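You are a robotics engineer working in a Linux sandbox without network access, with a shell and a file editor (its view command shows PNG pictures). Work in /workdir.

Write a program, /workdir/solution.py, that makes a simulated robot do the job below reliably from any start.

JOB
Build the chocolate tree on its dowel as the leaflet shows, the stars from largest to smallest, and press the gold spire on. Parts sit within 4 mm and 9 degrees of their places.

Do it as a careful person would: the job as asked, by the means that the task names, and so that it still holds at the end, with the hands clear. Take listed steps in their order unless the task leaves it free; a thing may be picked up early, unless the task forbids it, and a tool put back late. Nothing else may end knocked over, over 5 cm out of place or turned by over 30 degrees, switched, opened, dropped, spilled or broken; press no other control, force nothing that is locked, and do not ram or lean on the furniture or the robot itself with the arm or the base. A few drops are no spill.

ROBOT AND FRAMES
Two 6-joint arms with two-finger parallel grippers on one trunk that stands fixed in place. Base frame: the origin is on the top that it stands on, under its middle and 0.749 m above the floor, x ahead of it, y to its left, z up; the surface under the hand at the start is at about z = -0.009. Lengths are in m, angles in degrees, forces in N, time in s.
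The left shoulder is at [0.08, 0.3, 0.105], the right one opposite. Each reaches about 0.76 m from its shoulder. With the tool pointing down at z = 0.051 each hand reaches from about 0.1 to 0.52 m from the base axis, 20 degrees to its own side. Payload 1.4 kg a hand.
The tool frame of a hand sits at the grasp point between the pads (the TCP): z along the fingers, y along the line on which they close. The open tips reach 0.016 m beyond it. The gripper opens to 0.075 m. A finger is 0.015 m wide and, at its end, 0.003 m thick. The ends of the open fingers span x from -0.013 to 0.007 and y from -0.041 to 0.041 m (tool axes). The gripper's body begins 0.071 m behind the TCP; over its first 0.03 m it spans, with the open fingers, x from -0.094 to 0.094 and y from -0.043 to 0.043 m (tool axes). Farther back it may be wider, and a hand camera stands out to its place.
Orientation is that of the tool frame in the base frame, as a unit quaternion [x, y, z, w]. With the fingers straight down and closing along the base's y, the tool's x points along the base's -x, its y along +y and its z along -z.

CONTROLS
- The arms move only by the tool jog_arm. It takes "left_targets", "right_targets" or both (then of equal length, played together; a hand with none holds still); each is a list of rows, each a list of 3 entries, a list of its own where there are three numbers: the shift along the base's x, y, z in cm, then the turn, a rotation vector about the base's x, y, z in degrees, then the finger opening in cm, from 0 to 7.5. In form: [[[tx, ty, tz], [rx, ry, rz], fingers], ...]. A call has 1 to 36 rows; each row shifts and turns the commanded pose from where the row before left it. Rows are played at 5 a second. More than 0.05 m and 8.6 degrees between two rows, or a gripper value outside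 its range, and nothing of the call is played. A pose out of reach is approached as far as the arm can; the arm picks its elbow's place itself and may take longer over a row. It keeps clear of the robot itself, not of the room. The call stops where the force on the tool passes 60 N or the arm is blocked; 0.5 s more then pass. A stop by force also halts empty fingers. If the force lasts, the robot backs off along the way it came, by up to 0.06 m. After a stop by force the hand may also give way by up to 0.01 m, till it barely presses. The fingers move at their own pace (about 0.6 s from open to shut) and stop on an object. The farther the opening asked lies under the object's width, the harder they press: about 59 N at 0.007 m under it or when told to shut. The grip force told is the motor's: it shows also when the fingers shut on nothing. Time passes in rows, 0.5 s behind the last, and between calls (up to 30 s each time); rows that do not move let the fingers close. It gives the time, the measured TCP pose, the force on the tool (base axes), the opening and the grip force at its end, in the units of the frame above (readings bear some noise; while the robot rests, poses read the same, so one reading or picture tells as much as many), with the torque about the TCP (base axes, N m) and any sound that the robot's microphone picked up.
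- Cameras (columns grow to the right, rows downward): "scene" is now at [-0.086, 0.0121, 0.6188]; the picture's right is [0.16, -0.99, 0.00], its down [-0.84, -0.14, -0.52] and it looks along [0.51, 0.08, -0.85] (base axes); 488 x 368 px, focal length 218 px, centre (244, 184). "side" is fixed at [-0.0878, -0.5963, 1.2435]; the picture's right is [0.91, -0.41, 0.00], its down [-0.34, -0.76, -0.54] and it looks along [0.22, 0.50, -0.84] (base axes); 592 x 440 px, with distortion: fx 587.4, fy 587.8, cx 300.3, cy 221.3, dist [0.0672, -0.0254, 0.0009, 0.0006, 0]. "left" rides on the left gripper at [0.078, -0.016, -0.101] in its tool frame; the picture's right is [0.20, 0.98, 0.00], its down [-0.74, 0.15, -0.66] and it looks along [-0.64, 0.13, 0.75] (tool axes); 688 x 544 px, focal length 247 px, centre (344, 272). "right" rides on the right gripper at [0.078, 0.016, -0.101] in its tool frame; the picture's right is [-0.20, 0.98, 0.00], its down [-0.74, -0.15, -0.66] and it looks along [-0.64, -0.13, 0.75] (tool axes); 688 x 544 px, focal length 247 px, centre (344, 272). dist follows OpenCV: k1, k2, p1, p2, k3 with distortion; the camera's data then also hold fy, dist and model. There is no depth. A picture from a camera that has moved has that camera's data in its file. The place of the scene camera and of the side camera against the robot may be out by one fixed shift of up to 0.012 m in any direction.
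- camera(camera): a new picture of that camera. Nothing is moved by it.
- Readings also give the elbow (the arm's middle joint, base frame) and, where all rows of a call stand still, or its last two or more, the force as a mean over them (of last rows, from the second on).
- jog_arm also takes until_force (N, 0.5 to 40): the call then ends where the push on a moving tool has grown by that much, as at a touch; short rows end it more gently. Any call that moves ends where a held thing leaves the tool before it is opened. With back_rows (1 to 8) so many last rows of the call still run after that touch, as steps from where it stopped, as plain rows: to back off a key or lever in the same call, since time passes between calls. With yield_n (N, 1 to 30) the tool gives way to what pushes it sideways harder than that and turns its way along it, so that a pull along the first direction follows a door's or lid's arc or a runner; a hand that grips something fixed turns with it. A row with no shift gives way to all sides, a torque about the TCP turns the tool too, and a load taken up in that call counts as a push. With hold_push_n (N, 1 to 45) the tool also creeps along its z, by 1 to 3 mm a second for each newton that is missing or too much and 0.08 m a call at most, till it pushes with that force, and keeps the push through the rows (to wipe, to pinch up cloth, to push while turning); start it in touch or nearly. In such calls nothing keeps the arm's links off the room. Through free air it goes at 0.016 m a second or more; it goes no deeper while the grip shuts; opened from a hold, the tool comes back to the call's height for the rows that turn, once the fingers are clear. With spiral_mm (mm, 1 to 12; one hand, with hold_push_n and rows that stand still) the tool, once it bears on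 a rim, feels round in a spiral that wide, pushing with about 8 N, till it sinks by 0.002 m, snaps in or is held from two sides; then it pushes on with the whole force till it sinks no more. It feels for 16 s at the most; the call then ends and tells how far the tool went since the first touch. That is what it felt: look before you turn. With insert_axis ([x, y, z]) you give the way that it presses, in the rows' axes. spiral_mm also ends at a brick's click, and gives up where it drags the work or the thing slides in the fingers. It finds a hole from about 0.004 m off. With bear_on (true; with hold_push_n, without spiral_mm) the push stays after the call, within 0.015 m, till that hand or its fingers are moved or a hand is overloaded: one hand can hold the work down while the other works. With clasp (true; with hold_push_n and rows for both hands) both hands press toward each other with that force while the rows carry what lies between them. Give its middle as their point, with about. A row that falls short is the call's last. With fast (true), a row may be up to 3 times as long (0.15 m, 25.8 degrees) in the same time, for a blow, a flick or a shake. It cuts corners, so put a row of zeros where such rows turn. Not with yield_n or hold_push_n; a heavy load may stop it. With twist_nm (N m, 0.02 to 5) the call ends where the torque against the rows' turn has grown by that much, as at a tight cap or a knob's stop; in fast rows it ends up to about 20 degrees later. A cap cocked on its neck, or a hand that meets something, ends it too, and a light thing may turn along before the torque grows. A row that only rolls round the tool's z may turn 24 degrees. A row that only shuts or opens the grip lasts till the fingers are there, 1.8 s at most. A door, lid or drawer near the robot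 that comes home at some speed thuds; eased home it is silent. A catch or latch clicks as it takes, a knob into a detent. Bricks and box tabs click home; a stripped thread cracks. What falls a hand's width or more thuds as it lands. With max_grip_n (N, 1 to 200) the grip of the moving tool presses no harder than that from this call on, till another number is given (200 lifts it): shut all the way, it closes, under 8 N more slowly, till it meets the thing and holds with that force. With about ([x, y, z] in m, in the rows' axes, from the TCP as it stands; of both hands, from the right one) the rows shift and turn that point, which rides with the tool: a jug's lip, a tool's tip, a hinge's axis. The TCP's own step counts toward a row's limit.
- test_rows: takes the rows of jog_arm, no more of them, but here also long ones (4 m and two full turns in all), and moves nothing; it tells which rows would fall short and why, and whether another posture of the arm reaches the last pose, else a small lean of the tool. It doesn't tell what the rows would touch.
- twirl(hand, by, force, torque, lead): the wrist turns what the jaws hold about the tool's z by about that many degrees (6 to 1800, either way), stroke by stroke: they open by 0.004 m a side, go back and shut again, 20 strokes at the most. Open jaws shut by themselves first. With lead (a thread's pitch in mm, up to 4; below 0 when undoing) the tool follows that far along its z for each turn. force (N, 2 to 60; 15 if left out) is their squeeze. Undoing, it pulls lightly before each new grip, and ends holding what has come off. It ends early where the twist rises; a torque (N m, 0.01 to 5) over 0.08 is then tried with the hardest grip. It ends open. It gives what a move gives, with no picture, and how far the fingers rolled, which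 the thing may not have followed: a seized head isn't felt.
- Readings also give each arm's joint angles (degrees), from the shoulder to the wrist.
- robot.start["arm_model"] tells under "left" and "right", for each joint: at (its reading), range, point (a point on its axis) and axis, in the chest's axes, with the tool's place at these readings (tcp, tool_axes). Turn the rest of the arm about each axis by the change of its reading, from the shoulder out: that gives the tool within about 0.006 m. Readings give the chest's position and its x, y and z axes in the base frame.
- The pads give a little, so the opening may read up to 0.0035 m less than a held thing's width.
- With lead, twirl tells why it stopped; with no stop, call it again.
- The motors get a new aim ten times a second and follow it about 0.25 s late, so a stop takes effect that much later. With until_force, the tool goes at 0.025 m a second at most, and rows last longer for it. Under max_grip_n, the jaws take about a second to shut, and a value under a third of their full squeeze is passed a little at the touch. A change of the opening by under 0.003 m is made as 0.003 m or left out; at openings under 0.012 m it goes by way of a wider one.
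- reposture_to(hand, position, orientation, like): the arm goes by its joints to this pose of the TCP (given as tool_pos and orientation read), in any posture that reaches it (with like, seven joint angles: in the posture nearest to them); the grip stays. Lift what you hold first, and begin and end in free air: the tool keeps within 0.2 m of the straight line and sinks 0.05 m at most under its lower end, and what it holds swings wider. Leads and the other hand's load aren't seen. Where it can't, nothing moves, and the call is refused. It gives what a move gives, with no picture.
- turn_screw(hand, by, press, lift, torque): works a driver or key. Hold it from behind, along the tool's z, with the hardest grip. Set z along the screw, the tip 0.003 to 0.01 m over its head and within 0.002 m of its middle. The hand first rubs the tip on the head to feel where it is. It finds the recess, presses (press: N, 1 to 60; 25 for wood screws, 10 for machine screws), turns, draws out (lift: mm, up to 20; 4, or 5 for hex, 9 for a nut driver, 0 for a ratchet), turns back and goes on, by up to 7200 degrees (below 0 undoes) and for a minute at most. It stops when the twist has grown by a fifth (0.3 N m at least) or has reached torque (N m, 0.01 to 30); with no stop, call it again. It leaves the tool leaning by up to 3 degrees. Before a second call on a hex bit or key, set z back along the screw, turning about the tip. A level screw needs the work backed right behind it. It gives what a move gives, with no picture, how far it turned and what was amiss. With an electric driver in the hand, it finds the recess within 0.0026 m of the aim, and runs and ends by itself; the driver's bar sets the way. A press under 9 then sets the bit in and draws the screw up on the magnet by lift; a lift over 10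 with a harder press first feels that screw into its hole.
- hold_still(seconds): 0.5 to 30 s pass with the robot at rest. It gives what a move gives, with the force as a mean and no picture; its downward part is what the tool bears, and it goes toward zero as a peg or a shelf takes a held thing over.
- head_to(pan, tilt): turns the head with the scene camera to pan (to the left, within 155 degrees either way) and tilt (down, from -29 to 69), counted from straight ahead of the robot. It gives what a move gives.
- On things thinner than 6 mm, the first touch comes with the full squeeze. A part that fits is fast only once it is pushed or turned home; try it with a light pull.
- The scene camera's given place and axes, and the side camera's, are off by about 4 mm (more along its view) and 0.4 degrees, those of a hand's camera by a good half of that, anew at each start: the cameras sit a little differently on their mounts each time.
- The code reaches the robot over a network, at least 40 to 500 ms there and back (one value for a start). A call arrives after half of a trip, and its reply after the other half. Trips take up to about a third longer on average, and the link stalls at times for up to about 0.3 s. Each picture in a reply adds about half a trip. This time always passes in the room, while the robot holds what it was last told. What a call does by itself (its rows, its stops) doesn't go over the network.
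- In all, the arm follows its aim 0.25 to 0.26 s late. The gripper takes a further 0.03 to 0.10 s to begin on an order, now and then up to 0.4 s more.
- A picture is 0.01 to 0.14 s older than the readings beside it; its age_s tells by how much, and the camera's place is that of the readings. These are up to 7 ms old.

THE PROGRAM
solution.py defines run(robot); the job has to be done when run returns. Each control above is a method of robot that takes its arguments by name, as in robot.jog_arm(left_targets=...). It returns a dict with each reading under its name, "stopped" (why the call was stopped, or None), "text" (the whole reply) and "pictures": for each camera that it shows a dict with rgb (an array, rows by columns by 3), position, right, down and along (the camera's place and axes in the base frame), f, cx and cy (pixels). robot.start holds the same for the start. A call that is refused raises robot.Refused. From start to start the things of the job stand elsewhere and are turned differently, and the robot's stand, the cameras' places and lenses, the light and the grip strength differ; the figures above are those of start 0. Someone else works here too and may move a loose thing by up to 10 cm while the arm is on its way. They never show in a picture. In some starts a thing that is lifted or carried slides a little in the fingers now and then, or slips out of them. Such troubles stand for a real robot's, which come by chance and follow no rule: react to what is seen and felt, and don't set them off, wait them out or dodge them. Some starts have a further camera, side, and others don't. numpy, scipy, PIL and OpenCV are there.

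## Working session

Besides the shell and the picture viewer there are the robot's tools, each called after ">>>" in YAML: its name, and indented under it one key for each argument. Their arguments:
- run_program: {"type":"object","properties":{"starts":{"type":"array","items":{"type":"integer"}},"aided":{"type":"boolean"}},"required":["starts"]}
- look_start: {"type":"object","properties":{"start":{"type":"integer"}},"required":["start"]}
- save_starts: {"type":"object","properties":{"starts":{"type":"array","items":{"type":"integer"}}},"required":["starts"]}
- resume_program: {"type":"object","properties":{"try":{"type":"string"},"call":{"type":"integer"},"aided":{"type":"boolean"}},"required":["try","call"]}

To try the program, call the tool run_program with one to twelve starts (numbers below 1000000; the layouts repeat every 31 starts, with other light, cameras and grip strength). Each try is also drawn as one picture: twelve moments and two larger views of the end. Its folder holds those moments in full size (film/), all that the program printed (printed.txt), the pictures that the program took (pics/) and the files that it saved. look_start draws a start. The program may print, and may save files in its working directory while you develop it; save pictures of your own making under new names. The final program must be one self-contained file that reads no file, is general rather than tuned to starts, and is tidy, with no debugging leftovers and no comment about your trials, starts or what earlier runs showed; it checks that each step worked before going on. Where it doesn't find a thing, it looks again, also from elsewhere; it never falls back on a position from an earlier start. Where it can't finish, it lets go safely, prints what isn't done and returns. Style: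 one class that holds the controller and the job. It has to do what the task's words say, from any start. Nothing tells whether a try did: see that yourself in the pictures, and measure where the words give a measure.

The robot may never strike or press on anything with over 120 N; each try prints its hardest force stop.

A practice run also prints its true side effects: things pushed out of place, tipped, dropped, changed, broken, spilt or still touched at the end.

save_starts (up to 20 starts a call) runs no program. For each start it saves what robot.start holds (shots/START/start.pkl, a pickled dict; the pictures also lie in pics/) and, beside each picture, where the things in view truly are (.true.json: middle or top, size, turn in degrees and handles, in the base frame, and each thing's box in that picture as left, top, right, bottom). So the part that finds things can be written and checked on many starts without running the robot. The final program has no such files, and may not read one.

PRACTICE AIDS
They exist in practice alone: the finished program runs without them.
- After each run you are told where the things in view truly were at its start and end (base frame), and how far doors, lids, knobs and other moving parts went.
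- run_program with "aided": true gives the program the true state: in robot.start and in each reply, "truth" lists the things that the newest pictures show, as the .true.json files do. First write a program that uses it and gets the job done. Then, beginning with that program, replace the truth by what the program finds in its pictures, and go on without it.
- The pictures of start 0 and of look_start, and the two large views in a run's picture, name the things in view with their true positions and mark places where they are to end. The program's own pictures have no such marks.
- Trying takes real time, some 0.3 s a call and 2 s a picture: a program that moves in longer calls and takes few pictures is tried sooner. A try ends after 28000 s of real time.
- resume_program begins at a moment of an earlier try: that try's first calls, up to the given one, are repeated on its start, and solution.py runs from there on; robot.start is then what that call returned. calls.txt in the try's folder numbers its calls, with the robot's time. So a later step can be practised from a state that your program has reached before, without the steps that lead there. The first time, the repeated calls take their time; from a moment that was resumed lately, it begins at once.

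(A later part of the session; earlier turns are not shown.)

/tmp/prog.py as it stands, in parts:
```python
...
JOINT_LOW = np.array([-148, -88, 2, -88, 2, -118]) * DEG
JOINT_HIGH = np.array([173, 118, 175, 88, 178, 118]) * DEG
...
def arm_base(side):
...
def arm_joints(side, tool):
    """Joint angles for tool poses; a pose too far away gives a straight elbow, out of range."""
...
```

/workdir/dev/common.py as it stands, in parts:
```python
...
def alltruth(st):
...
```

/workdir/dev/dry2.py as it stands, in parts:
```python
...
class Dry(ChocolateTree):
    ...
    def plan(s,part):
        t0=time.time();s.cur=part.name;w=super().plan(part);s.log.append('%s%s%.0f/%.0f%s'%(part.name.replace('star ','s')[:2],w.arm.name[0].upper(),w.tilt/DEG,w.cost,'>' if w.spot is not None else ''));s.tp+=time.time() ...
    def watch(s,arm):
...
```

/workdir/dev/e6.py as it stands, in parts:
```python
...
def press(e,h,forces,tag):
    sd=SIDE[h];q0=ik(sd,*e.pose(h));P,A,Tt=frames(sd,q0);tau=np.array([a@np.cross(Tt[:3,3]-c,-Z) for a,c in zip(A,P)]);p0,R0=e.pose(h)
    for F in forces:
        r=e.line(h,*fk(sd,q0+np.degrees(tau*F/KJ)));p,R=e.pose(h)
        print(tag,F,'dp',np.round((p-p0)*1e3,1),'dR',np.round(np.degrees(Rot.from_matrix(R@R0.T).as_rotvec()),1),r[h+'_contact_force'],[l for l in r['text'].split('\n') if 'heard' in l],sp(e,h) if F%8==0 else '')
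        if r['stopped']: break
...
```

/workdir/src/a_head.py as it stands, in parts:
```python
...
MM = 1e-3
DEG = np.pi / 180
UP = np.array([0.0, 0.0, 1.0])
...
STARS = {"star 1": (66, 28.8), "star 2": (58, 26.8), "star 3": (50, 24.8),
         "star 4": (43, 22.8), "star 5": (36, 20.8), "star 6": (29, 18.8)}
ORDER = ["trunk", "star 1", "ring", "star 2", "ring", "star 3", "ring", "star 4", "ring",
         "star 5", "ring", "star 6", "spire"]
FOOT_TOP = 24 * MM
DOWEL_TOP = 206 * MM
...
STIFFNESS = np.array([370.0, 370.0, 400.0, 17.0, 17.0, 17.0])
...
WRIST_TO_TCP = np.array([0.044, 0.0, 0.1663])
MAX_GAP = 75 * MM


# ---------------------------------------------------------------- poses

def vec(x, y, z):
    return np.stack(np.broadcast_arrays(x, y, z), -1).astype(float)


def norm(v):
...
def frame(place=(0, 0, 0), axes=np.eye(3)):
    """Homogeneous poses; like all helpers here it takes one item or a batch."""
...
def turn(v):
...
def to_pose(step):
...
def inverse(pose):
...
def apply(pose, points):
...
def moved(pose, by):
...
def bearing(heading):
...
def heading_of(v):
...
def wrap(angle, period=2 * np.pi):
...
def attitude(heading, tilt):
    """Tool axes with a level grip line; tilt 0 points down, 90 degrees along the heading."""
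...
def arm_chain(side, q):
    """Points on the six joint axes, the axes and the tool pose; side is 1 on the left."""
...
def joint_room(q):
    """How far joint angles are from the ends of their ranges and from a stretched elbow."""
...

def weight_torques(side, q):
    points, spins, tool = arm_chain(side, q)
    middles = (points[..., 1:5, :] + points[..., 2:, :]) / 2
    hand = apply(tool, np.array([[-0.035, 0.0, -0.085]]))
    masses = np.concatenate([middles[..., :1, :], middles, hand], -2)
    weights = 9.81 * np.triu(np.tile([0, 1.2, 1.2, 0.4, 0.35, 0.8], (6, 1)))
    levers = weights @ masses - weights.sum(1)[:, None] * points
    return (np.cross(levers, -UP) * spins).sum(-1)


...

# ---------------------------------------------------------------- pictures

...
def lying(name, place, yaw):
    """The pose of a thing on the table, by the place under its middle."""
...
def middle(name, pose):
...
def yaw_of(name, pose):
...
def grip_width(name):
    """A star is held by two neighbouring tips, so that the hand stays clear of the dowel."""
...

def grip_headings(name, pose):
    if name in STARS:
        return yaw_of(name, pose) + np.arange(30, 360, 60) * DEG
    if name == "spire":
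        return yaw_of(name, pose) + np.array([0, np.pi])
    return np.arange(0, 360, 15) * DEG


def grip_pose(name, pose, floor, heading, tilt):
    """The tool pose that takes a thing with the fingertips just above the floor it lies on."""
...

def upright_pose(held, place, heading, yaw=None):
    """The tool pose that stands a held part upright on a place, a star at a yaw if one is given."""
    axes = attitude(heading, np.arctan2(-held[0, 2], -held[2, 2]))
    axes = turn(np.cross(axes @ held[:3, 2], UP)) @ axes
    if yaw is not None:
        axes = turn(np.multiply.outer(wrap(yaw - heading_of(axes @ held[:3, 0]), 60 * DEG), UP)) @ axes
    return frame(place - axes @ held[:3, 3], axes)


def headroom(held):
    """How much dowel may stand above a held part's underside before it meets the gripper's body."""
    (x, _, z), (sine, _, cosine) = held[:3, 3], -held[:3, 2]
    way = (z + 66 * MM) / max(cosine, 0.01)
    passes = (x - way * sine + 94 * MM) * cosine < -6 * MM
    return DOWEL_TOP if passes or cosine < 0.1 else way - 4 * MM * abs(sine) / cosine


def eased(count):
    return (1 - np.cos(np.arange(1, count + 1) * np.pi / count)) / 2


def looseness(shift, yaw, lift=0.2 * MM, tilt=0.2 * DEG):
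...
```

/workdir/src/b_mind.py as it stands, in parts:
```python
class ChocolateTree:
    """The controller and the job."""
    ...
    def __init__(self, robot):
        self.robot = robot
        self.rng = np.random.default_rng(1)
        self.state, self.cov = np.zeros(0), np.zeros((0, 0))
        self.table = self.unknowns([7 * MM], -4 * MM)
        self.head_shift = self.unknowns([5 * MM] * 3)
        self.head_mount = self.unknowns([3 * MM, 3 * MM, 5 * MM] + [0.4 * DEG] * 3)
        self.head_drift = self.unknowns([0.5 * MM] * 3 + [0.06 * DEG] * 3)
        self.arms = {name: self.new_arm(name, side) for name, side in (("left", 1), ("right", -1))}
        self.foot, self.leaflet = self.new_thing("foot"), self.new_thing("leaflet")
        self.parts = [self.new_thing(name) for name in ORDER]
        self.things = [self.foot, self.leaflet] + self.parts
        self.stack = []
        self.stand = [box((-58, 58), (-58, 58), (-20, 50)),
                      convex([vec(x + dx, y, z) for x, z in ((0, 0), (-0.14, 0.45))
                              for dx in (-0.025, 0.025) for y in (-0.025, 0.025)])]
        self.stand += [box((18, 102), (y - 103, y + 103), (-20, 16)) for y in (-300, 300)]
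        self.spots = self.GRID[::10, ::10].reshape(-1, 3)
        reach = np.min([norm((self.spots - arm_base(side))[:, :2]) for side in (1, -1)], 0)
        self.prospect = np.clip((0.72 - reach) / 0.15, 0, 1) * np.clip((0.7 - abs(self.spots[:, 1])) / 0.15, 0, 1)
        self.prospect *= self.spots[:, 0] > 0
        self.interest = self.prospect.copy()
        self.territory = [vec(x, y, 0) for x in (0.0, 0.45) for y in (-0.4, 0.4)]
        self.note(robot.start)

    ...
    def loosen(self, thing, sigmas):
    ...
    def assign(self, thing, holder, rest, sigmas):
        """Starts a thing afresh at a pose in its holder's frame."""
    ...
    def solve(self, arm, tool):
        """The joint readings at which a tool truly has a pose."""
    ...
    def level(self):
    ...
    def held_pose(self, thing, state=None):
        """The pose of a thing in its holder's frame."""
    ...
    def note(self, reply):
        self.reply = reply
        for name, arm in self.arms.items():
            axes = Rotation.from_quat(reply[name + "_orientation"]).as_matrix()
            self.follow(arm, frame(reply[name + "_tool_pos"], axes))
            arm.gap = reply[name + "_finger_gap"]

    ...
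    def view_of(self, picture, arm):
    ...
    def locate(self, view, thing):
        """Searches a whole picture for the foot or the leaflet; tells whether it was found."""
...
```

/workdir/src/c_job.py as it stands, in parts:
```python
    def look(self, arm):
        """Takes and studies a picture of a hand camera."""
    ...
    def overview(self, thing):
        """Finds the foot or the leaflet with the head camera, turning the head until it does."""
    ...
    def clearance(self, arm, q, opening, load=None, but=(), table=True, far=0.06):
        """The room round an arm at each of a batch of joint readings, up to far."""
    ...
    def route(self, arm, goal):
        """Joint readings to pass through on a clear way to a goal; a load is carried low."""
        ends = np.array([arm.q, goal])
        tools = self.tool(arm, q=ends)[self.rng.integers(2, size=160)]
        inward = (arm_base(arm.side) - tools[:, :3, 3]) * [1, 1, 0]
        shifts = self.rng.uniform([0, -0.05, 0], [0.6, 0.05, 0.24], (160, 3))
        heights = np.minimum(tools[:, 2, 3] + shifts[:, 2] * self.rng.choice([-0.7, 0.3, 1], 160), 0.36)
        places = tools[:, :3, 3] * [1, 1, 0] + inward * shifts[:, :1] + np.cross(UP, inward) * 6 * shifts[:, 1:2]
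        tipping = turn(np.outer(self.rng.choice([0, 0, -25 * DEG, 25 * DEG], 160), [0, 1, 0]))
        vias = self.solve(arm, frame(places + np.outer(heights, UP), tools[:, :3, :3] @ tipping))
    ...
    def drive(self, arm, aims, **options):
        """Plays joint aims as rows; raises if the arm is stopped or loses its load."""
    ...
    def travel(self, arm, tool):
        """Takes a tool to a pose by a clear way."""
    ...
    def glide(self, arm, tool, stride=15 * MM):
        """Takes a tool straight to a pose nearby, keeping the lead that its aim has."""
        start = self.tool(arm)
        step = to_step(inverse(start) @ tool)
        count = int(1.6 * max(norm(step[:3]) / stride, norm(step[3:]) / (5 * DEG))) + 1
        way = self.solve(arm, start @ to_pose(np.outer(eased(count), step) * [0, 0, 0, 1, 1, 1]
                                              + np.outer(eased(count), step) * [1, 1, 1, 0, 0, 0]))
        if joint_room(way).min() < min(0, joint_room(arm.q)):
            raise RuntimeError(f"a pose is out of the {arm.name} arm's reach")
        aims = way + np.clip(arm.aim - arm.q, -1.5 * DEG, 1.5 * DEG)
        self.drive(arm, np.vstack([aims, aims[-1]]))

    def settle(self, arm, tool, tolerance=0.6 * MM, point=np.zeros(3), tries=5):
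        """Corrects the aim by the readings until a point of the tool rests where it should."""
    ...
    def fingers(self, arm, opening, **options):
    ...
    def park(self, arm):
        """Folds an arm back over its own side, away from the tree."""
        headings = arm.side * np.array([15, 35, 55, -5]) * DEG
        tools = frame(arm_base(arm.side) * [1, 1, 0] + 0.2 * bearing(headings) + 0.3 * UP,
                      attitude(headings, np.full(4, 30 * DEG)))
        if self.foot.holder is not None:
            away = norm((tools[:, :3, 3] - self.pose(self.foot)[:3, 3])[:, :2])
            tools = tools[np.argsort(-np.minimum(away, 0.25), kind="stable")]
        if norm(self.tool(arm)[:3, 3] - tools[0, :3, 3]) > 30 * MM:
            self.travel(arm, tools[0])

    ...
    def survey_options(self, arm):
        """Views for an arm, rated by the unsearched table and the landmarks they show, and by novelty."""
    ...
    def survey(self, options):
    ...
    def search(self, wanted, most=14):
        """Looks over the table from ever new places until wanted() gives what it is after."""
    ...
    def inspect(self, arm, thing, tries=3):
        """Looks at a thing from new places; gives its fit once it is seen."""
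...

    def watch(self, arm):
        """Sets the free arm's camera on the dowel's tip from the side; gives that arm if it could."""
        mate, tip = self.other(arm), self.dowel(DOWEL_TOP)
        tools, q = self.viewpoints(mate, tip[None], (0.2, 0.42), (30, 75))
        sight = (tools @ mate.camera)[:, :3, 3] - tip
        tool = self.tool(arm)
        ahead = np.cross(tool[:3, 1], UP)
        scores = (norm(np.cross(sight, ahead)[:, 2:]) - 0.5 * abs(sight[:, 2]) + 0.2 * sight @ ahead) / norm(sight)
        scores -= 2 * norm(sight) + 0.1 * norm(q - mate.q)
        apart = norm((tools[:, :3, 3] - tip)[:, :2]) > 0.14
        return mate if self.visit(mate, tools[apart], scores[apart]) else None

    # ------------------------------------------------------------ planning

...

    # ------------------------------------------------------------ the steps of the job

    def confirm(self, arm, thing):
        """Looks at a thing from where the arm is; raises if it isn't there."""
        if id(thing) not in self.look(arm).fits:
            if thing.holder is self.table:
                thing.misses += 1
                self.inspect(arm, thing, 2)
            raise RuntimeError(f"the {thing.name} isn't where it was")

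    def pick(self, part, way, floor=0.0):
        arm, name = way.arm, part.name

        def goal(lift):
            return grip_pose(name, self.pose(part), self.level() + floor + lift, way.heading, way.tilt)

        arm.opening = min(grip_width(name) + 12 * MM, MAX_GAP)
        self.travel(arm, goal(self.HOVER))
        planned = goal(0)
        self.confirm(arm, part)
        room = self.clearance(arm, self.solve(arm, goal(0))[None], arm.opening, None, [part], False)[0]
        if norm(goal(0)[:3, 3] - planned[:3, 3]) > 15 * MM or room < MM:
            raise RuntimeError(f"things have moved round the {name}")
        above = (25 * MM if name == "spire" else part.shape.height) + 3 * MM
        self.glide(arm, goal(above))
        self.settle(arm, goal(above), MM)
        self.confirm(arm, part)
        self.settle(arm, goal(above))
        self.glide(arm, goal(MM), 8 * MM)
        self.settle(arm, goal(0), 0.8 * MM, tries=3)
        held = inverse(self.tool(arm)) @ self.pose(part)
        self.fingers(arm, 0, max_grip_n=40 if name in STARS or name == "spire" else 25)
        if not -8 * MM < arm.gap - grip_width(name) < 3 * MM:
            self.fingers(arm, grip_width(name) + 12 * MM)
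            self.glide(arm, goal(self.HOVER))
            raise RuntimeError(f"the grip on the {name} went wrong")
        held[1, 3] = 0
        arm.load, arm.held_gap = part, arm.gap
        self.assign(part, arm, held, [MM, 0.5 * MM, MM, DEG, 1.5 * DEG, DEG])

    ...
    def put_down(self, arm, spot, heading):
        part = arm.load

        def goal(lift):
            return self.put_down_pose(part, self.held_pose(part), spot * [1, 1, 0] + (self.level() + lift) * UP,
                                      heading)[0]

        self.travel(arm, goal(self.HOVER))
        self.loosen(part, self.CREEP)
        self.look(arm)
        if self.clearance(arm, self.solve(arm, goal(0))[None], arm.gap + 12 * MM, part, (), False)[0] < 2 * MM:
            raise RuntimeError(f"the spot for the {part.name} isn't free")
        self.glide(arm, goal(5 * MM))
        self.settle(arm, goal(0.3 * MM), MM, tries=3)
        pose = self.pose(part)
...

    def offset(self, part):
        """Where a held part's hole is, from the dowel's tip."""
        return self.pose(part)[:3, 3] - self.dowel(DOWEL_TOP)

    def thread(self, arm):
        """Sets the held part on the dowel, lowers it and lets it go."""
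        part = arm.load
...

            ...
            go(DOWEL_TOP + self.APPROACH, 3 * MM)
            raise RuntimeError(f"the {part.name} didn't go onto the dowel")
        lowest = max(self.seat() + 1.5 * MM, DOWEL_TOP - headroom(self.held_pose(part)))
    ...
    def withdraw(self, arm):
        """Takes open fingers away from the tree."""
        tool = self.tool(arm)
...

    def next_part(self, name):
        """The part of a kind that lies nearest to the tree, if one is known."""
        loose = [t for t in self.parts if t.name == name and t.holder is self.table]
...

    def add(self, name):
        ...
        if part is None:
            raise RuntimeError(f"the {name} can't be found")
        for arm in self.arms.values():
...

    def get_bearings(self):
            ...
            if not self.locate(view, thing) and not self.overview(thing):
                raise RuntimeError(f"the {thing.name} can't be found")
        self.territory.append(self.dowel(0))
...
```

```bash
cd /workdir; python - <<'E'
s=open('src/c_job.py').read()
i=s.index("    # ------------------------------------------------------------ planning");j=s.index("    # ------------------------------------------------------------ the steps of the job")
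c=s[:i].rstrip('\n')+'\n'
c=c.replace('''        """Joint readings to pass through on a clear way to a goal; a load is carried low."""''','''        """Joint readings to pass through on a short, clear way to a goal."""''')
c=c.replace('''        way = self.solve(arm, start @ to_pose(np.outer(eased(count), step) * [0, 0, 0, 1, 1, 1]
                                              + np.outer(eased(count), step) * [1, 1, 1, 0, 0, 0]))
''','''        way = self.solve(arm, start @ to_pose(np.outer(eased(count), step)))
''')
c=c.replace('''0.2 * bearing(headings) + 0.3 * UP,
                      attitude(headings, np.full(4, 30 * DEG)))''','''0.2 * bearing(headings) + 0.29 * UP,
                      attitude(headings, 45 * DEG))''')
open('src/c_move.py','w').write(c)
import os;os.remove('src/c_job.py')
a=open('src/a_head.py').read()
a=a.replace('''MAX_GAP = 75 * MM
''','''MAX_GAP = 75 * MM

# How the job is done.
HOVER = 50 * MM       # over the table, before a part is taken or put down
APPROACH = 25 * MM    # over the dowel, before a part is threaded
DETOUR = 3.0          # the cost of putting a part down on the way to take it anew
CREEP = np.array([0.4 * MM, 0.15 * MM, 0.4 * MM, 0.3 * DEG, 0.8 * DEG, 0.3 * DEG])  # of a part in the fingers
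PRESS = 84.0          # the hardest push that is asked of an arm, in N; it gives about 0.7 of it
''')
a=a.replace('''def weight_torques(''','''def press_lead(side, q):
    """How far the joints' aims must lead their angles for the tool to push down with 1 N."""
    points, spins, tool = arm_chain(side, q)
    return (np.cross(tool[..., None, :3, 3] - points, -UP) * spins).sum(-1) / STIFFNESS


def weight_torques(''')
a=a.replace('''def grip_headings(''','''def open_width(name):
    return min(grip_width(name) + 12 * MM, MAX_GAP)


def grip_headings(''')
a=a.replace('''def upright_pose(held, place, heading, yaw=None):
    """The tool pose that stands a held part upright on a place, a star at a yaw if one is given."""
    axes = attitude(heading, np.arctan2(-held[0, 2], -held[2, 2]))
''','''def upright_tilt(held):
    """The tilt of the tool at which a held part stands upright."""
    return np.arctan2(-held[0, 2], -held[2, 2])


def upright_pose(held, place, heading, yaw=None):
    """The tool pose that stands a held part upright on a place, a star at a yaw if one is given."""
    axes = attitude(heading, upright_tilt(held))
''')
a=a.replace('''def headroom(''','''def resting_pose(name, held, spot, heading):
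    """The tool pose that lays a held part on a spot of the table."""
    if name != "spire":
        return upright_pose(held, spot, heading)
    x, _, z = held[:3, 2]
    axes = attitude(heading, np.arctan(-z / x) - np.sign(x) * 2 * DEG)
    return frame(spot + 13 * MM * UP - axes @ middle(name, held), axes)


def headroom(''')
open('src/a_head.py','w').write(a)
b=open('src/b_mind.py').read()
b=b.replace('''        self.reply = reply
''','''        self.reply = reply
        self.snapped |= "heard: snap" in reply["text"]
''').replace("        self.stack = []\n","        self.stack, self.snapped = [], False\n")
open('src/b_mind.py','w').write(b)
E
cat > src/d_plan.py <<'E'

    # ------------------------------------------------------------ planning

    def dowel(self, height):
        return self.pose(self.foot)[:3, 3] + height * UP

    def seat(self):
        """The height above the table at which the next part comes to rest."""
        return FOOT_TOP + sum(part.shape.height for part in self.stack)

    def due_yaw(self, name):
        """The yaw at which the next star has its tips over the notches of the one below."""
        yaws = np.array([yaw_of(t.name, self.pose(t)) for t in self.stack if t.name in STARS])
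        if name not in STARS or not len(yaws):
            return None
        yaws = yaws + 30 * DEG * np.arange(len(yaws), 0, -1)
        return yaws[-1] + wrap(yaws - yaws[-1], 60 * DEG).mean() / 2

    def burden(self, arm, tools, opening, but, offsets, least=2 * MM):
        """How awkward a batch of tool poses is, shifted by each offset; infinite where one can't be had."""
        q = np.array([self.solve(arm, moved(tools, offset)) for offset in offsets])
        spare = joint_room(q).min(0)
        cost = np.where(spare > 3 * DEG, np.maximum(0, 1 - spare / (18 * DEG)) ** 2 * 3, np.inf)
        cost += 0.3 * (q[0, :, 4] - np.pi / 2) ** 2 + 0.1 * q[0, :, 5] ** 2
        fine = np.isfinite(cost)
        if fine.any():
            room = self.clearance(arm, q[[0, -1]][:, fine].reshape(-1, 6), opening, None, but, False, 15 * MM)
            room = room.reshape(2, -1).min(0)
            cost[fine] += np.where(room > least, 3 * (1 - room / (15 * MM)) ** 2, np.inf)
        return cost

    def grips(self, part, pose):
        """Every way to take a part that lies at a pose, with its cost."""
        tilts = np.arange(-20, 51, 5) * DEG
        headings, tilts = (a.ravel() for a in np.meshgrid(grip_headings(part.name, pose), tilts))
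        tools = grip_pose(part.name, pose, self.level(), headings, tilts)
        ways = []
        for arm in self.arms.values():
            costs = self.burden(arm, tools, open_width(part.name), [part], [0 * UP, HOVER * UP])
            ways += [Record(arm=arm, heading=headings[k], tilt=tilts[k], held=inverse(tools[k]) @ pose,
                            cost=costs[k], spots=[]) for k in np.flatnonzero(np.isfinite(costs))]
        return ways

    def lowest(self, part, held):
        """How far down the dowel a part that is held so can be brought."""
        return DOWEL_TOP - 4 * MM if part.name == "spire" else max(self.seat(), DOWEL_TOP - headroom(held))

    def threading(self, arm, part, held):
        """The cost of threading a part that an arm holds so, and the best heading for it."""
        tilt, lowest = upright_tilt(held), self.lowest(part, held)
        fall = lowest - self.seat()
        if tilt < -5 * DEG or fall > (3 * MM if part.name in STARS else 75 * MM):
            return np.inf, 0
        tools = upright_pose(held, self.dowel(lowest), np.arange(-180, 180, 10) * DEG, self.due_yaw(part.name))
        rise = DOWEL_TOP + APPROACH - lowest
        costs = self.burden(arm, tools, grip_width(part.name), [part, self.foot] + self.stack,
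                            [0 * UP, rise * UP / 2, rise * UP], 8 * MM)
        best = costs.argmin()
        comfort = (tilt - (85 if part.name == "spire" else 35) * DEG) / (25 * DEG)
        return costs[best] + (fall / 0.04) ** 2 + comfort ** 2, heading_of(np.cross(tools[best, :3, 1], UP))

    def direct(self, part, pose, known):
        """The cheapest way to take a part from a pose and thread it; known keeps threadings once worked out."""
        best = Record(cost=np.inf)
        for way in self.grips(part, pose):
            key = way.arm.name, round(upright_tilt(way.held) / DEG)
            if key not in known:
                known[key] = self.threading(way.arm, part, way.held)[0]
            way.cost += known[key]
            best = min(best, way, key=lambda w: w.cost)
        return best

    def free_spots(self, part):
        """Places between the things where a part can lie in the open, the roomiest in the middle first."""
        spots = self.spots[(abs(self.spots[:, 1]) < 0.42) & (abs(self.spots[:, 0] - 0.33) < 0.19)]
        room = np.full(len(spots), 0.06 + part.shape.radius)
        for thing in self.known():
            if thing is not part and thing.holder is self.table:
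                local = apply(inverse(self.pose(thing)), spots + (self.level() + 8 * MM) * UP)
                for piece in thing.shape.pieces:
                    room = np.minimum(room, (local @ piece.planes[:, :3].T + piece.planes[:, 3]).max(1))
        room -= max(part.shape.radius, part.shape.height / 2)
        order = np.argsort(0.12 * norm(spots - [0.33, 0, 0]) - room + self.rng.uniform(0, 0.03, len(spots)))
        return spots[order[room[order] > 15 * MM]]

    def relay(self, arm, part, held, spot, known):
        """The cost of putting a held part down on a spot to thread it from there, and the best heading."""
        headings = np.arange(-180, 180, 20) * DEG
        tools = resting_pose(part.name, held, spot + self.level() * UP, headings)
        costs = self.burden(arm, tools, open_width(part.name), [part], [0 * UP, HOVER * UP], 6 * MM)
        order = np.argsort(costs)[:1 if part.name in ("ring", "trunk") else 18:2]
        return min(((costs[k] / 2 + min(self.direct(part, tools[k] @ held, known).cost, 50), headings[k])
                    for k in order[np.isfinite(costs[order])]), default=(np.inf, 0))

    def plan(self, part):
        """How to get a part onto the dowel: a grip, with a spot to put it down first where that helps."""
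        known = {}
        best = self.direct(part, self.pose(part), known)
        if best.cost < DETOUR + 1.5:
            return best
        grips = sorted(self.grips(part, self.pose(part)), key=lambda w: w.cost + (w.tilt - 25 * DEG) ** 2)
        for count, spot in enumerate(self.free_spots(part)[:60] if grips else []):
            if count > 10 and best.cost < 20:
                break
            way = grips[min(int(self.rng.exponential(count / 3)), len(grips) - 1)]
            cost = DETOUR + way.cost + self.relay(way.arm, part, way.held, spot, known)[0]
            if cost < best.cost:
                best = Record(**{**vars(way), "cost": cost, "spots": [spot]})
        if best.cost == np.inf:
            raise RuntimeError(f"no way was found to bring the {part.name} to the dowel")
        return best

    def tree_grip(self, part, floor, push=0.0):
        """The best way to take the top part of the tree from the side, for a push down if one is given."""
        pose = self.pose(part)
        headings = grip_headings("ring" if part.name == "spire" else part.name, pose)
        headings, tilts = (a.ravel() for a in np.meshgrid(headings, np.arange(15, 71, 5) * DEG))
        tools = grip_pose(part.name, pose, floor, headings, tilts)
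        ways = []
        for arm in self.arms.values():
            costs = self.burden(arm, tools, open_width(part.name), [part, self.foot] + self.stack,
                                [0 * UP, standoff(headings)], 8 * MM)
            q = self.solve(arm, tools)
            lead = push * press_lead(arm.side, q)
            costs += (norm(lead) / (15 * DEG)) ** 2 + 10 * (joint_room(q + lead) < 2 * DEG) + (tilts - 35 * DEG) ** 2
            costs += self.rng.uniform(0, 0.3, len(costs))
            k = costs.argmin()
            ways.append(Record(arm=arm, heading=headings[k], tilt=tilts[k], cost=costs[k], lead=lead[k]))
        best = min(ways, key=lambda way: way.cost)
        if best.cost == np.inf:
            raise RuntimeError(f"the {part.name} on the tree is out of reach")
        return best
E
cat > src/e_job.py <<'E'

    # ------------------------------------------------------------ the steps of the job

    def confirm(self, arm, thing):
        """Looks at a thing from where the arm is; raises if it isn't there."""
        if id(thing) not in self.look(arm).fits:
            if thing.holder is self.table:
                thing.misses += 1
                self.inspect(arm, thing, 2)
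            raise RuntimeError(f"the {thing.name} isn't where it was")

    def grasp(self, arm, part, force):
        """Shuts the fingers on a part; tells whether they found it as wide as it is."""
        self.fingers(arm, 0, max_grip_n=force)
        if -8 * MM < arm.gap - grip_width(part.name) < 3 * MM:
            return True
        self.fingers(arm, open_width(part.name))
        return False

    def take_over(self, arm, part, held):
        held[1, 3] = 0
        arm.load, arm.held_gap = part, arm.gap
        self.assign(part, arm, held, [MM, 0.5 * MM, MM, DEG, 1.5 * DEG, DEG])

    def pick(self, part, way):
        """Takes a part from the table and lifts it."""
        arm, name = way.arm, part.name

        def goal(lift):
            return grip_pose(name, self.pose(part), self.level() + lift, way.heading, way.tilt)

        arm.opening = open_width(name)
        self.travel(arm, goal(HOVER))
        planned = goal(0)
        self.confirm(arm, part)
        room = self.clearance(arm, self.solve(arm, goal(0))[None], arm.opening, None, [part], False)[0]
        if norm(goal(0)[:3, 3] - planned[:3, 3]) > 15 * MM or room < MM:
            raise RuntimeError(f"things have moved round the {name}")
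        above = (25 * MM if name == "spire" else part.shape.height) + 3 * MM
        self.glide(arm, goal(above))
        self.settle(arm, goal(above), MM)
        self.confirm(arm, part)
        self.settle(arm, goal(above))
        self.glide(arm, goal(MM), 8 * MM)
        self.settle(arm, goal(0), 0.8 * MM, tries=3)
        held = inverse(self.tool(arm)) @ self.pose(part)
        taken = self.grasp(arm, part, 25 if name in ("ring", "trunk") else 40)
        if taken:
            self.take_over(arm, part, held)
        self.glide(arm, moved(self.tool(arm), HOVER * UP))
        if not taken:
            self.loosen(part, looseness(3 * MM, 5 * DEG * (name in STARS or name == "spire")))
            raise RuntimeError(f"the grip on the {name} went wrong")
        self.look(arm)

    def release(self, arm, holder, rest, sigmas):
        part, arm.load = arm.load, None
        self.assign(part, holder, rest, sigmas)
        self.fingers(arm, open_width(part.name))

    def put_down(self, arm, spots=()):
        """Lays the held part on the table, on one of some spots or else on the best that is free."""
        part, known = arm.load, {}
        options = []
        for spot in list(spots) + list(self.free_spots(part)[:60]):
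            options.append((*self.relay(arm, part, self.held_pose(part), spot, known), spot))
            cost, heading, spot = min(options, key=lambda option: option[0])
            if cost < (20 if len(options) > 8 or len(options) == len(spots) else 0):
                break
        if cost == np.inf:
            raise RuntimeError(f"no spot is free for the {part.name}")

        def goal(lift):
            return resting_pose(part.name, self.held_pose(part), spot + (self.level() + lift) * UP, heading)

        self.travel(arm, goal(HOVER))
        self.loosen(part, CREEP)
        self.look(arm)
        if self.clearance(arm, self.solve(arm, goal(0))[None], open_width(part.name), part, (), False)[0] < 2 * MM:
            raise RuntimeError(f"the spot for the {part.name} isn't free")
        self.glide(arm, goal(5 * MM))
        self.settle(arm, goal(0.3 * MM), MM, tries=3)
        pose = self.pose(part)
        self.release(arm, self.table, lying(part.name, middle(part.name, pose) * [1, 1, 0], yaw_of(part.name, pose)),
                     looseness(2 * MM, 3 * DEG * (part.name not in ("ring", "trunk"))))
        self.glide(arm, moved(self.tool(arm), HOVER * UP))
        self.confirm(arm, part)

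    def offset(self, part):
        """Where a held part's hole is, from the dowel's tip."""
        return self.pose(part)[:3, 3] - self.dowel(DOWEL_TOP)

    def thread(self, arm):
        """Sets the held part on the dowel, lowers it and lets it go."""
        part = arm.load
        heading = self.threading(arm, part, self.held_pose(part))[1]
        yaw = self.due_yaw(part.name)
        entry = 4 * MM if part.name == "spire" else 7 * MM

        def goal(height):
            return upright_pose(self.held_pose(part), self.dowel(height), heading, yaw)

        def go(height, tolerance=0.5 * MM, tries=5):
            self.glide(arm, goal(height), 10 * MM)
            self.settle(arm, goal(height), tolerance, self.held_pose(part)[:3, 3], tries)

        self.travel(arm, goal(DOWEL_TOP + APPROACH))
        self.loosen(part, CREEP)
        self.confirm(arm, self.foot)
        mate = self.watch(arm)
        for _ in range(4):
            for _ in range(3):
                go(DOWEL_TOP + 4 * MM)
                for viewer in filter(None, (mate, arm)):
                    self.look(viewer)
                if norm(self.offset(part)[:2]) < 1.2 * MM:
                    break
            self.settle(arm, goal(DOWEL_TOP + 4 * MM), 0.5 * MM, self.held_pose(part)[:3, 3])
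            self.glide(arm, goal(DOWEL_TOP - entry), 4 * MM)
            self.loosen(part, 2 * CREEP)
            self.loosen(self.foot, looseness(0.7 * MM, 0, 0, 0))
            self.look(arm)
            if self.offset(part)[2] < -entry / 2:
                break
        else:
            go(DOWEL_TOP + APPROACH, 3 * MM)
            raise RuntimeError(f"the {part.name} didn't go onto the dowel")
        lowest = max(self.seat() + 1.5 * MM, self.lowest(part, self.held_pose(part)))
        now = DOWEL_TOP + self.offset(part)[2]
        for height in np.linspace(now, lowest, int(max(now - lowest, 0) / (30 * MM)) + 2)[1:]:
            go(height, 1.2 * MM, 2)
            if DOWEL_TOP + self.offset(part)[2] > height + 5 * MM:
                break
        self.leave_on_dowel(arm)

    def leave_on_dowel(self, arm):
        part = arm.load
        seated = inverse(self.pose(self.foot)) @ self.pose(part)
        loose = part.name == "spire"
        self.release(arm, self.foot, frame((self.seat() + 2 * MM * loose) * UP, turn(heading_of(seated[:3, 0]) * UP)),
                     looseness(0.3 * MM, 3 * DEG, (0.3 + loose) * MM, (0.3 + loose) * DEG))
        self.stack.append(part)
        self.loosen(self.foot, looseness(1.5 * MM, DEG, 0, 0))
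        self.withdraw(arm)
        if id(part) not in self.look(arm).fits and not self.inspect(arm, part):
            print(f"The {part.name} isn't seen on the tree.")

    def withdraw(self, arm):
        """Takes open fingers away from the tree."""
        self.glide(arm, moved(self.tool(arm), 3 * MM * UP))
        tool = self.tool(arm)
        back = np.cross(UP, tool[:3, 1])
        ways = [way * back + rise * UP for way, rise in ((0.06, 0.05), (0.06, 0.02), (0.04, 0.02), (0.02, 0.05))]
        for shift in ways:
            q = self.solve(arm, moved(tool, shift))
            if joint_room(q) > 2 * DEG and self.clearance(arm, q[None], arm.opening, None, [self.foot])[0] > 3 * MM:
                return self.glide(arm, moved(tool, shift))

    def press(self):
        """Takes the spire by its socket and pushes it down, harder and harder, until it snaps on."""
        spire = self.stack[-1]
        for arm in self.arms.values():
            self.park(arm)

        def floor():
            return self.pose(spire)[2, 3] + MM

        way = self.tree_grip(spire, floor(), PRESS)
        arm = way.arm

        def goal():
            return grip_pose("spire", self.pose(spire), floor(), way.heading, way.tilt)

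        arm.opening = 45 * MM
        self.travel(arm, moved(goal(), standoff(way.heading)))
        self.confirm(arm, spire)
        self.glide(arm, goal(), 8 * MM)
        self.settle(arm, goal(), MM)
        self.look(arm)
        self.settle(arm, goal())
        if self.grasp(arm, spire, 60):
            rest, height = arm.aim, self.tool(arm)[2, 3]
            lead, forces = press_lead(arm.side, arm.q), np.arange(0, PRESS + 1, 6)
            try:
                for force in forces[1:]:
                    self.drive(arm, [rest + force * lead] * 2)
                    if (self.snapped or self.reply[arm.name + "_contact_force"][2] > 55
                            or self.tool(arm)[2, 3] < height - 6 * MM):
                        break
            finally:
                self.drive(arm, arm.aim + np.outer(eased(8), arm.q - arm.aim))
                self.fingers(arm, 45 * MM)
        self.loosen(spire, looseness(0, 0, 2 * MM, DEG))
        self.loosen(self.foot, looseness(1.5 * MM, DEG, 0, 0))
        self.withdraw(arm)
        self.look(arm)

    def next_part(self, name):
        """The part of a kind that lies nearest to the tree, if one is known."""
        loose = [t for t in self.parts if t.name == name and t.holder is self.table]
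        return min(loose, key=lambda t: norm(self.pose(t)[:3, 3] - self.dowel(0)), default=None)

    def add(self, name):
        """One try at getting a part nearer to its place on the tree."""
        arm = next((arm for arm in self.arms.values() if arm.load), None)
        spots = []
        if arm is None:
            part = self.search(lambda: self.next_part(name))
            if part is None:
                raise RuntimeError(f"the {name} can't be found")
            for arm in self.arms.values():
                self.park(arm)
            way = self.plan(part)
            arm, spots = way.arm, way.spots
            self.pick(part, way)
        if spots or self.threading(arm, arm.load, self.held_pose(arm.load))[0] == np.inf:
            self.put_down(arm, spots)
        else:
            self.thread(arm)

    def get_bearings(self):
        view = self.view_of(self.robot.start["pictures"]["scene"], None)
        for thing in (self.foot, self.leaflet):
            if not self.locate(view, thing) and not self.overview(thing):
                raise RuntimeError(f"the {thing.name} can't be found")
        self.territory.append(self.dowel(0))
        for arm in self.arms.values():
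            self.park(arm)
        for arm in self.arms.values():
            for _ in range(6):
                self.survey(self.survey_options(arm))
            self.park(arm)
        self.search(lambda: len(self.known()) == len(self.things), 8)

    def persist(self, step, done, tries):
        """Repeats a step until what it is for is done; raises if that doesn't come about."""
        for _ in range(tries):
            if done():
                return
            try:
                step()
            except RuntimeError as trouble:
                print(f"Trouble: {trouble}.")
        if not done():
            raise RuntimeError("a step failed again and again")

    def run(self):
        self.get_bearings()
        for count, name in enumerate(ORDER):
            self.persist(lambda: self.add(name), lambda: len(self.stack) > count, 8)
        self.persist(self.press, lambda: self.snapped, 3)
        for arm in self.arms.values():
            self.park(arm)


def run(robot):
    ChocolateTree(robot).run()
E
python - <<'E'
a=open('/workdir/src/a_head.py').read()
a=a.replace('''def eased(''','''def standoff(heading):
    """Where a tool waits, from a grip on the tree."""
    return 12 * MM * UP - 50 * MM * bearing(heading)


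def eased(''')
open('/workdir/src/a_head.py','w').write(a)
d=open('/workdir/dev/dry2.py').read()
d=d.replace("w.spot is not None","w.spots").replace("    def watch(","""    def tree_grip(s,*a):
        w=super().tree_grip(*a);s.log.append('P%s%.0f/%.1f lead%.0f'%(w.arm.name[0].upper(),w.tilt/DEG,w.cost,norm(w.lead)/DEG));s.snapped=True;return w
    def watch(""")
open('/workdir/dev/dry2.py','w').write(d)
E
timeout 500 python dev/dry2.py 0 1 2 2>&1 | cut -c1-400
```

```text
Trouble: no clear way for the left arm.
0 15 stack 13 10s plan 2s calls 360 rows 2613 pics 124 trL50/2 s1R35/0 riR50/1 s2L35/0 riL40/0 s3L25/2 riL35/0 s4L35/0 riR45/0 s5R40/0 riL35/0 s6R45/0 spL30/3> spR-5/0 PL40/4.0 lead28
1 15 stack 13 9s plan 1s calls 361 rows 2490 pics 124 trR50/3 s1L35/0 riL50/1 s2L35/0 riL40/0 s3L35/0 riR35/0 s4R35/0 riL35/0 s5L40/0 riL35/0 s6L35/0 spL50/5> spL0/0 PR35/3.8 lead29
2 15 stack 13 8s plan 2s calls 361 rows 2652 pics 124 trR50/3 s1R45/0 riR50/1 s2L35/0 riL40/0 s3L35/0 riL35/0 s4L35/0 riL35/0 s5L35/0 riL45/1 s6L45/0 spL20/3> spR0/0 PL40/4.1 lead30
```

```bash
cd /workdir; for r in 011 012 013; do echo == $r; grep -v "^pic\|^     \|fine" runs/${r}_start8/printed.txt | cut -c1-260 | tail -22; done
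```

```text
== 011
stops so far: 1
stopped in row 2 (right hand): the arm was blocked; the commanded pose is now the measured one
level 30 dp [ 1.9 -0.3 -0.7] dR [-0.3 -1.2 -0. ] [-1.6, 0.3, 1.2] [] 
Traceback (most recent call last):
  File "solution.py", line 155, in run
    press(e,h,[2,4,6,8,10,12,14,16,18,20,22,24,26,28,30,32,24,16,8,0,-2,-4,-6,-8,-4,0],'level')
    ~~~~~^^^^^^^^^^^^^^^^^^^^^^^^^^^^^^^^^^^^^^^^^^^^^^^^^^^^^^^^^^^^^^^^^^^^^^^^^^^^^^^^^^^^^^
  File "solution.py", line 142, in press
    r=e.rows(h,[fk(sd,q0+np.degrees(tau*F/KJ))]*2);p,R=e.pose(h)
  File "solution.py", line 55, in rows
    r=s.call('jog_arm',**{h+'_targets':rows[i:i+36]},**k)
  File "solution.py", line 44, in call
    r=getattr(s.r,name)(**k);s.log.append((name,k,r))
Refused: row 1 steps farther than a row can; nothing moved
== 012
a40 24 dp [-3.  -1.3 -8. ] dR [-0.5  1.4  0. ] [-3.7, 0.0, 17.4] [] [([0.494, -0.15, 0.102], 0), ([0.494, -0.15, 0.226], 1)]
a40 28 dp [ -3.6  -0.5 -10. ] dR [-0.5  1.5  0.2] [0.7, 0.3, 21.1] [] 
a40 32 dp [ -3.3  -0.9 -13. ] dR [-0.6  1.9  0.1] [-2.2, 1.1, 18.2] [] [([0.494, -0.15, 0.102], 0), ([0.494, -0.15, 0.226], 0)]
a40 36 dp [ -3.4  -0.5 -14.3] dR [-0.7  2.1  0.1] [3.6, 1.8, 24.3] [] 
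a40 40 dp [ -3.6  -0.7 -15.4] dR [-0.8  2.3  0.1] [-2.2, -1.1, 23.4] [] [([0.494, -0.15, 0.102], 0), ([0.494, -0.15, 0.226], 0)]
a40 48 dp [ -4.4  -0.4 -16.8] dR [-0.9  2.8  0.2] [3.4, 1.4, 32.3] [] [([0.494, -0.15, 0.102], 0), ([0.494, -0.15, 0.226], 1)]
a40 24 dp [-3.3 -0.3 -7.4] dR [-0.5  1.   0.1] [-2.3, -0.3, 17.1] [] [([0.494, -0.15, 0.102], 0), ([0.494, -0.15, 0.226], 0)]
a40 8 dp [-0.4  0.  -2.2] dR [-0.2  0.3 -0. ] [-4.6, -0.2, 3.0] [] [([0.494, -0.15, 0.102], 0), ([0.494, -0.15, 0.227], 1)]
a40 0 dp [-0.2  0.4  0.1] dR [-0.2 -0.  -0.1] [-3.6, -1.4, -0.3] [] [([0.494, -0.15, 0.102], 0), ([0.494, -0.15, 0.227], 1)]
a40 -4 dp [0.4 0.1 1.5] dR [ 0.  -0.5 -0.1] [3.3, 1.9, 1.8] [] 
a40 -8 dp [ 1.2 -0.1  2.6] dR [ 0.2 -1.  -0.1] [5.7, 3.3, 0.1] [] [([0.494, -0.149, 0.102], 0), ([0.495, -0.149, 0.228], 0)]
a40 -12 dp [12.9  5.3 17.4] dR [ 1.8 -5.1 -0.3] [-0.1, 0.6, -2.8] [] 
a40 -16 dp [21.1  6.6 27.8] dR [ 2.8 -7.8 -0.3] [3.0, 2.5, 1.9] [] [([0.501, -0.147, 0.102], 0), ([0.514, -0.143, 0.253], 7)]
a40 -24 dp [30.3 10.3 45.6] dR [  4.2 -12.1  -0.3] [4.6, 1.0, 3.5] [] [([0.501, -0.147, 0.102], 0), ([0.524, -0.14, 0.27], 12)]
a40 0 dp [5.1 3.5 6.5] dR [ 1.  -2.5 -0. ] [3.0, 1.2, 7.2] [] [([0.501, -0.147, 0.102], 0), ([0.5, -0.148, 0.234], 3)]
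   grip 0.0502 0.0
[([0.501, -0.147, 0.102], 0), ([0.501, -0.147, 0.227], 0)]
45 20.1/2 18.1/2 16.1/2 15.3/6 15.0/13 [-3.6, -5.4, 13.2] [0.0, 0.35, 0.17]
50 20.0/3 17.9/3 15.8/2 14.9/8 14.1/18 [-11.1, -7.4, 17.8] [-0.4, -0.11, -0.29]
55 24.8/2 23.1/2 21.0/3 19.8/11 18.8/25 [-3.4, -1.9, 24.7] [-2.93, 2.74, 0.07]
70 64.8/4 62.7/3 60.5/3 58.5/10 58.8/18 [-6.4, -5.2, 18.5] [-2.19, 2.01, 0.25]
85 96.1/4 94.1/3 92.9/5 93.7/8 94.0/13 [-5.0, -4.4, 13.4] [-1.64, 1.55, -0.01]
== 013
[([0.494, -0.15, 0.102], 0), ([0.494, -0.15, 0.227], 1)]
a40 24 dp [-3.6 -0.1 -7.8] dR [-0.5  1.6  0. ] [-1.0, -0.1, 17.5] [] [([0.493, -0.15, 0.102], 0), ([0.494, -0.15, 0.226], 1)]
a40 48 dp [ -4.8  -0.6 -16.9] dR [-1.   2.9 -0. ] [6.5, 2.4, 35.6] [] [([0.493, -0.15, 0.102], 0), ([0.494, -0.15, 0.226], 1)]
STOPPED stopped in row 2 (right hand): the arm was blocked; the commanded pose is now the measured one , 0.0002], [0.0, 1.0, 0.0], [-0.0002, 0.0, 1.0]]
head pan, tilt: [-5.6, 56.3]
heard: snap
stops so far: 1
stopped in row 2 (right hand): the arm was blocked; the commanded pose is now the measured one
a40 56 dp [ 8.6  4.4 -3.9] dR [ 0.3 -1.   0. ] [-4.7, -2.3, 5.6] ['heard: snap'] [([0.503, -0.146, 0.102], 0), ([0.503, -0.146, 0.225], 0)]
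{'hold_push_n': 40, 'insert_axis': [0, 0, -1]} ([-5.6, -1.3, 31.0], [0.5339, -0.1311, 0.2053], ['stops so far: 1']) [([0.541, -0.133, 0.102], 0), ([0.541, -0.133, 0.225], 0)]
STOPPED stopped in row 4 (right hand): the arm was blocked; the commanded pose is now the measured one : [[1.0, 0.0, 0.0001], [0.0, 1.0, 0.0], [-0.0001, 0.0, 1.0]]
head pan, tilt: [-5.6, 56.3]
stops so far: 2
stopped in row 4 (right hand): the arm was blocked; the commanded pose is now the measured one
{'hold_push_n': 40, 'insert_axis': [0, 0, -1], 'spiral_mm': 2} ([2.5, 3.9, 10.9], [0.5244, -0.139, 0.2205], ['the right tool went since the first touch: [0.0, -0.0012, -0.0005]', 'stops so far: 2']) [([0.53, -0.138, 0.102], 0), ([0.53, -0.138, 0.225], 0)]
([-1.0, -0.9, 2.0], [0.4937, -0.1506, 0.2194], ['stops so far: 2']) [([0.502, -0.153, 0.102], 0), ([0.502, -0.153, 0.225], 0)]
([-0.7, -1.2, 1.1], [0.4911, -0.1518, 0.2197], ['stops so far: 2']) [([0.499, -0.154, 0.102], 0), ([0.499, -0.154, 0.225], 0)]
([-0.7, -1.1, -0.2], [0.4879, -0.1525, 0.2202], ['stops so far: 2']) [([0.495, -0.155, 0.102], 0), ([0.495, -0.155, 0.225], 0)]
([-2.5, -2.1, -0.1], [0.4853, -0.1537, 0.2208], ['stops so far: 2']) [([0.492, -0.157, 0.102], 0), ([0.492, -0.157, 0.225], 0)]
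```

```bash
cd /workdir; grep "^level" runs/011_start8/printed.txt | cut -c1-120 | tail -6; cat > /tmp/p.py <<'E'
import sys;sys.path.insert(0,'/workdir/dev')
from common import *
H,A=(a.ravel() for a in np.meshgrid(np.arange(-180,180,5)*DEG,np.arange(0,71,2.5)*DEG))
for st in range(31):
    f=[t for t in alltruth(st) if 'foot' in t['name']][0];c=np.array([*f['centre'][:2],f['foot_top_z'][0]+.212])
    o=[]
    for side in (1,-1):
        q=arm_joints(side,frame(c,attitude(H,A)));L=press_lead(side,q);ok=joint_room(q)>3*DEG
        room=np.where(L>0,JOINT_HIGH-q,q-JOINT_LOW)
        F=(np.minimum(room,22*DEG)/abs(L+1e-12)).min(1)*ok;k=F.argmax()
        rel=wrap(H[k]-heading_of(c-arm_base(side)))
        o.append((F[k],'r %.2f tilt %.0f rel %.0f'%(norm((c-arm_base(side))[:2]),A[k]/DEG,rel/DEG),(q[k,3:]/DEG).round(),(L[k]*56/DEG).round()))
    print(st,'F %.0f %s %s %s'%max(o,key=lambda x:x[0]))
E
python /tmp/p.py
```

```text
level 20 dp [ -0.3  -0.4 -12. ] dR [-0.9  1.7 -0.1] [2.0, 0.5, 15.0] [] 
level 22 dp [ -0.9   0.  -14. ] dR [-1.   2.1  0. ] [2.1, 1.0, 12.8] [] 
level 24 dp [ -0.4  -0.3 -17.7] dR [-1.4  2.9 -0. ] [-0.2, -0.9, 15.0] [] [([0.494, -0.147, 0.236], 2)]
level 26 dp [ -0.3  -1.  -18.7] dR [-1.4  3.2 -0. ] [-2.7, -0.6, 17.1] [] 
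level 28 dp [ -1.  -1. -19.] dR [-1.5  3.2  0.1] [4.6, 1.1, 19.0] [] 
level 30 dp [ 1.9 -0.3 -0.7] dR [-0.3 -1.2 -0. ] [-1.6, 0.3, 1.2] [] 
0 F 165 r 0.32 tilt 12 rel -0 [83. 90. -0.] [0. 3. 2. 2. 0. 0.]
1 F 96 r 0.35 tilt 42 rel -50 [ 65. 126.  54.] [ 0.  3.  3. 13. 12. -0.]
2 F 140 r 0.31 tilt 12 rel -0 [84. 90. -0.] [ 0.  3.  2.  2.  0. -0.]
3 F 142 r 0.33 tilt 12 rel -2 [84. 90.  2.] [ 0.  3.  2.  2. -0.  0.]
4 F 94 r 0.34 tilt 42 rel -52 [ 68. 128.  57.] [ 0.  3.  2. 12. 13. -0.]
5 F 125 r 0.33 tilt 12 rel -2 [84. 90.  2.] [ 0.  3.  2.  2. -0. -0.]
6 F 87 r 0.41 tilt 45 rel -52 [ 68. 129.  54.] [ 0.  3.  3. 13. 13.  0.]
7 F 91 r 0.40 tilt 42 rel 49 [ 66. 126.  51.] [ 0.  3.  3. 14. 12.  0.]
8 F 82 r 0.46 tilt 48 rel 51 [ 66.  50. -51.] [  0.   4.   3.  15. -14.   0.]
9 F 140 r 0.32 tilt 12 rel 1 [84. 90.  1.] [ 0.  3.  2.  2. -0. -0.]
10 F 540 r 0.28 tilt 10 rel 13 [ 85.  88. -12.] [ 0.  2.  2. -0.  1.  0.]
11 F 184 r 0.28 tilt 12 rel -1 [82. 90.  1.] [ 0.  2.  2.  2. -0. -0.]
12 F 510 r 0.30 tilt 10 rel -8 [85. 89. -8.] [ 0.  2.  2. -0.  0. -0.]
13 F 169 r 0.29 tilt 12 rel -2 [83. 90.  2.] [ 0.  2.  2.  2. -0. -0.]
14 F 93 r 0.40 tilt 45 rel -52 [ 66.  51. -55.] [  0.   3.   3.  13. -13.   0.]
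15 F 154 r 0.28 tilt 12 rel 1 [83. 90.  1.] [ 0.  2.  2.  2. -0.  0.]
16 F 93 r 0.35 tilt 42 rel 51 [ 68. 127.  55.] [ 0.  3.  2. 12. 12. -0.]
17 F 93 r 0.40 tilt 45 rel 52 [ 65.  51. -54.] [  0.   3.   3.  13. -13.  -0.]
18 F 96 r 0.35 tilt 42 rel -50 [ 66.  54. -54.] [  0.   3.   3.  13. -12.  -0.]
19 F 88 r 0.40 tilt 45 rel -50 [ 65. 128.  52.] [ 0.  3.  3. 14. 13.  0.]
20 F 91 r 0.38 tilt 45 rel -51 [ 65.  51. -53.] [  0.   3.   3.  13. -13.  -0.]
21 F 170 r 0.26 tilt 12 rel -0 [83. 90. -0.] [0. 2. 2. 2. 0. 0.]
22 F 88 r 0.43 tilt 45 rel 51 [ 65. 128.  52.] [ 0.  3.  3. 14. 13.  0.]
23 F 89 r 0.42 tilt 45 rel 51 [ 66.  52. -52.] [  0.   3.   3.  14. -13.   0.]
24 F 94 r 0.36 tilt 42 rel -51 [ 67.  53. -55.] [  0.   3.   2.  12. -12.  -0.]
25 F 93 r 0.35 tilt 42 rel -49 [ 66. 126.  52.] [ 0.  3.  3. 13. 12.  0.]
26 F 596 r 0.26 tilt 10 rel 16 [ 85.  87. -15.] [ 0.  2.  2. -0.  1. -0.]
27 F 93 r 0.36 tilt 42 rel -50 [ 66. 126.  53.] [ 0.  3.  3. 13. 12. -0.]
28 F 645 r 0.23 tilt 10 rel -1 [84. 90. -0.] [ 0.  2.  2. -0.  0.  0.]
29 F 87 r 0.43 tilt 48 rel -52 [ 65.  49. -54.] [  0.   3.   3.  14. -14.  -0.]
30 F 93 r 0.40 tilt 42 rel 50 [ 66.  54. -52.] [  0.   3.   3.  13. -12.  -0.]
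```

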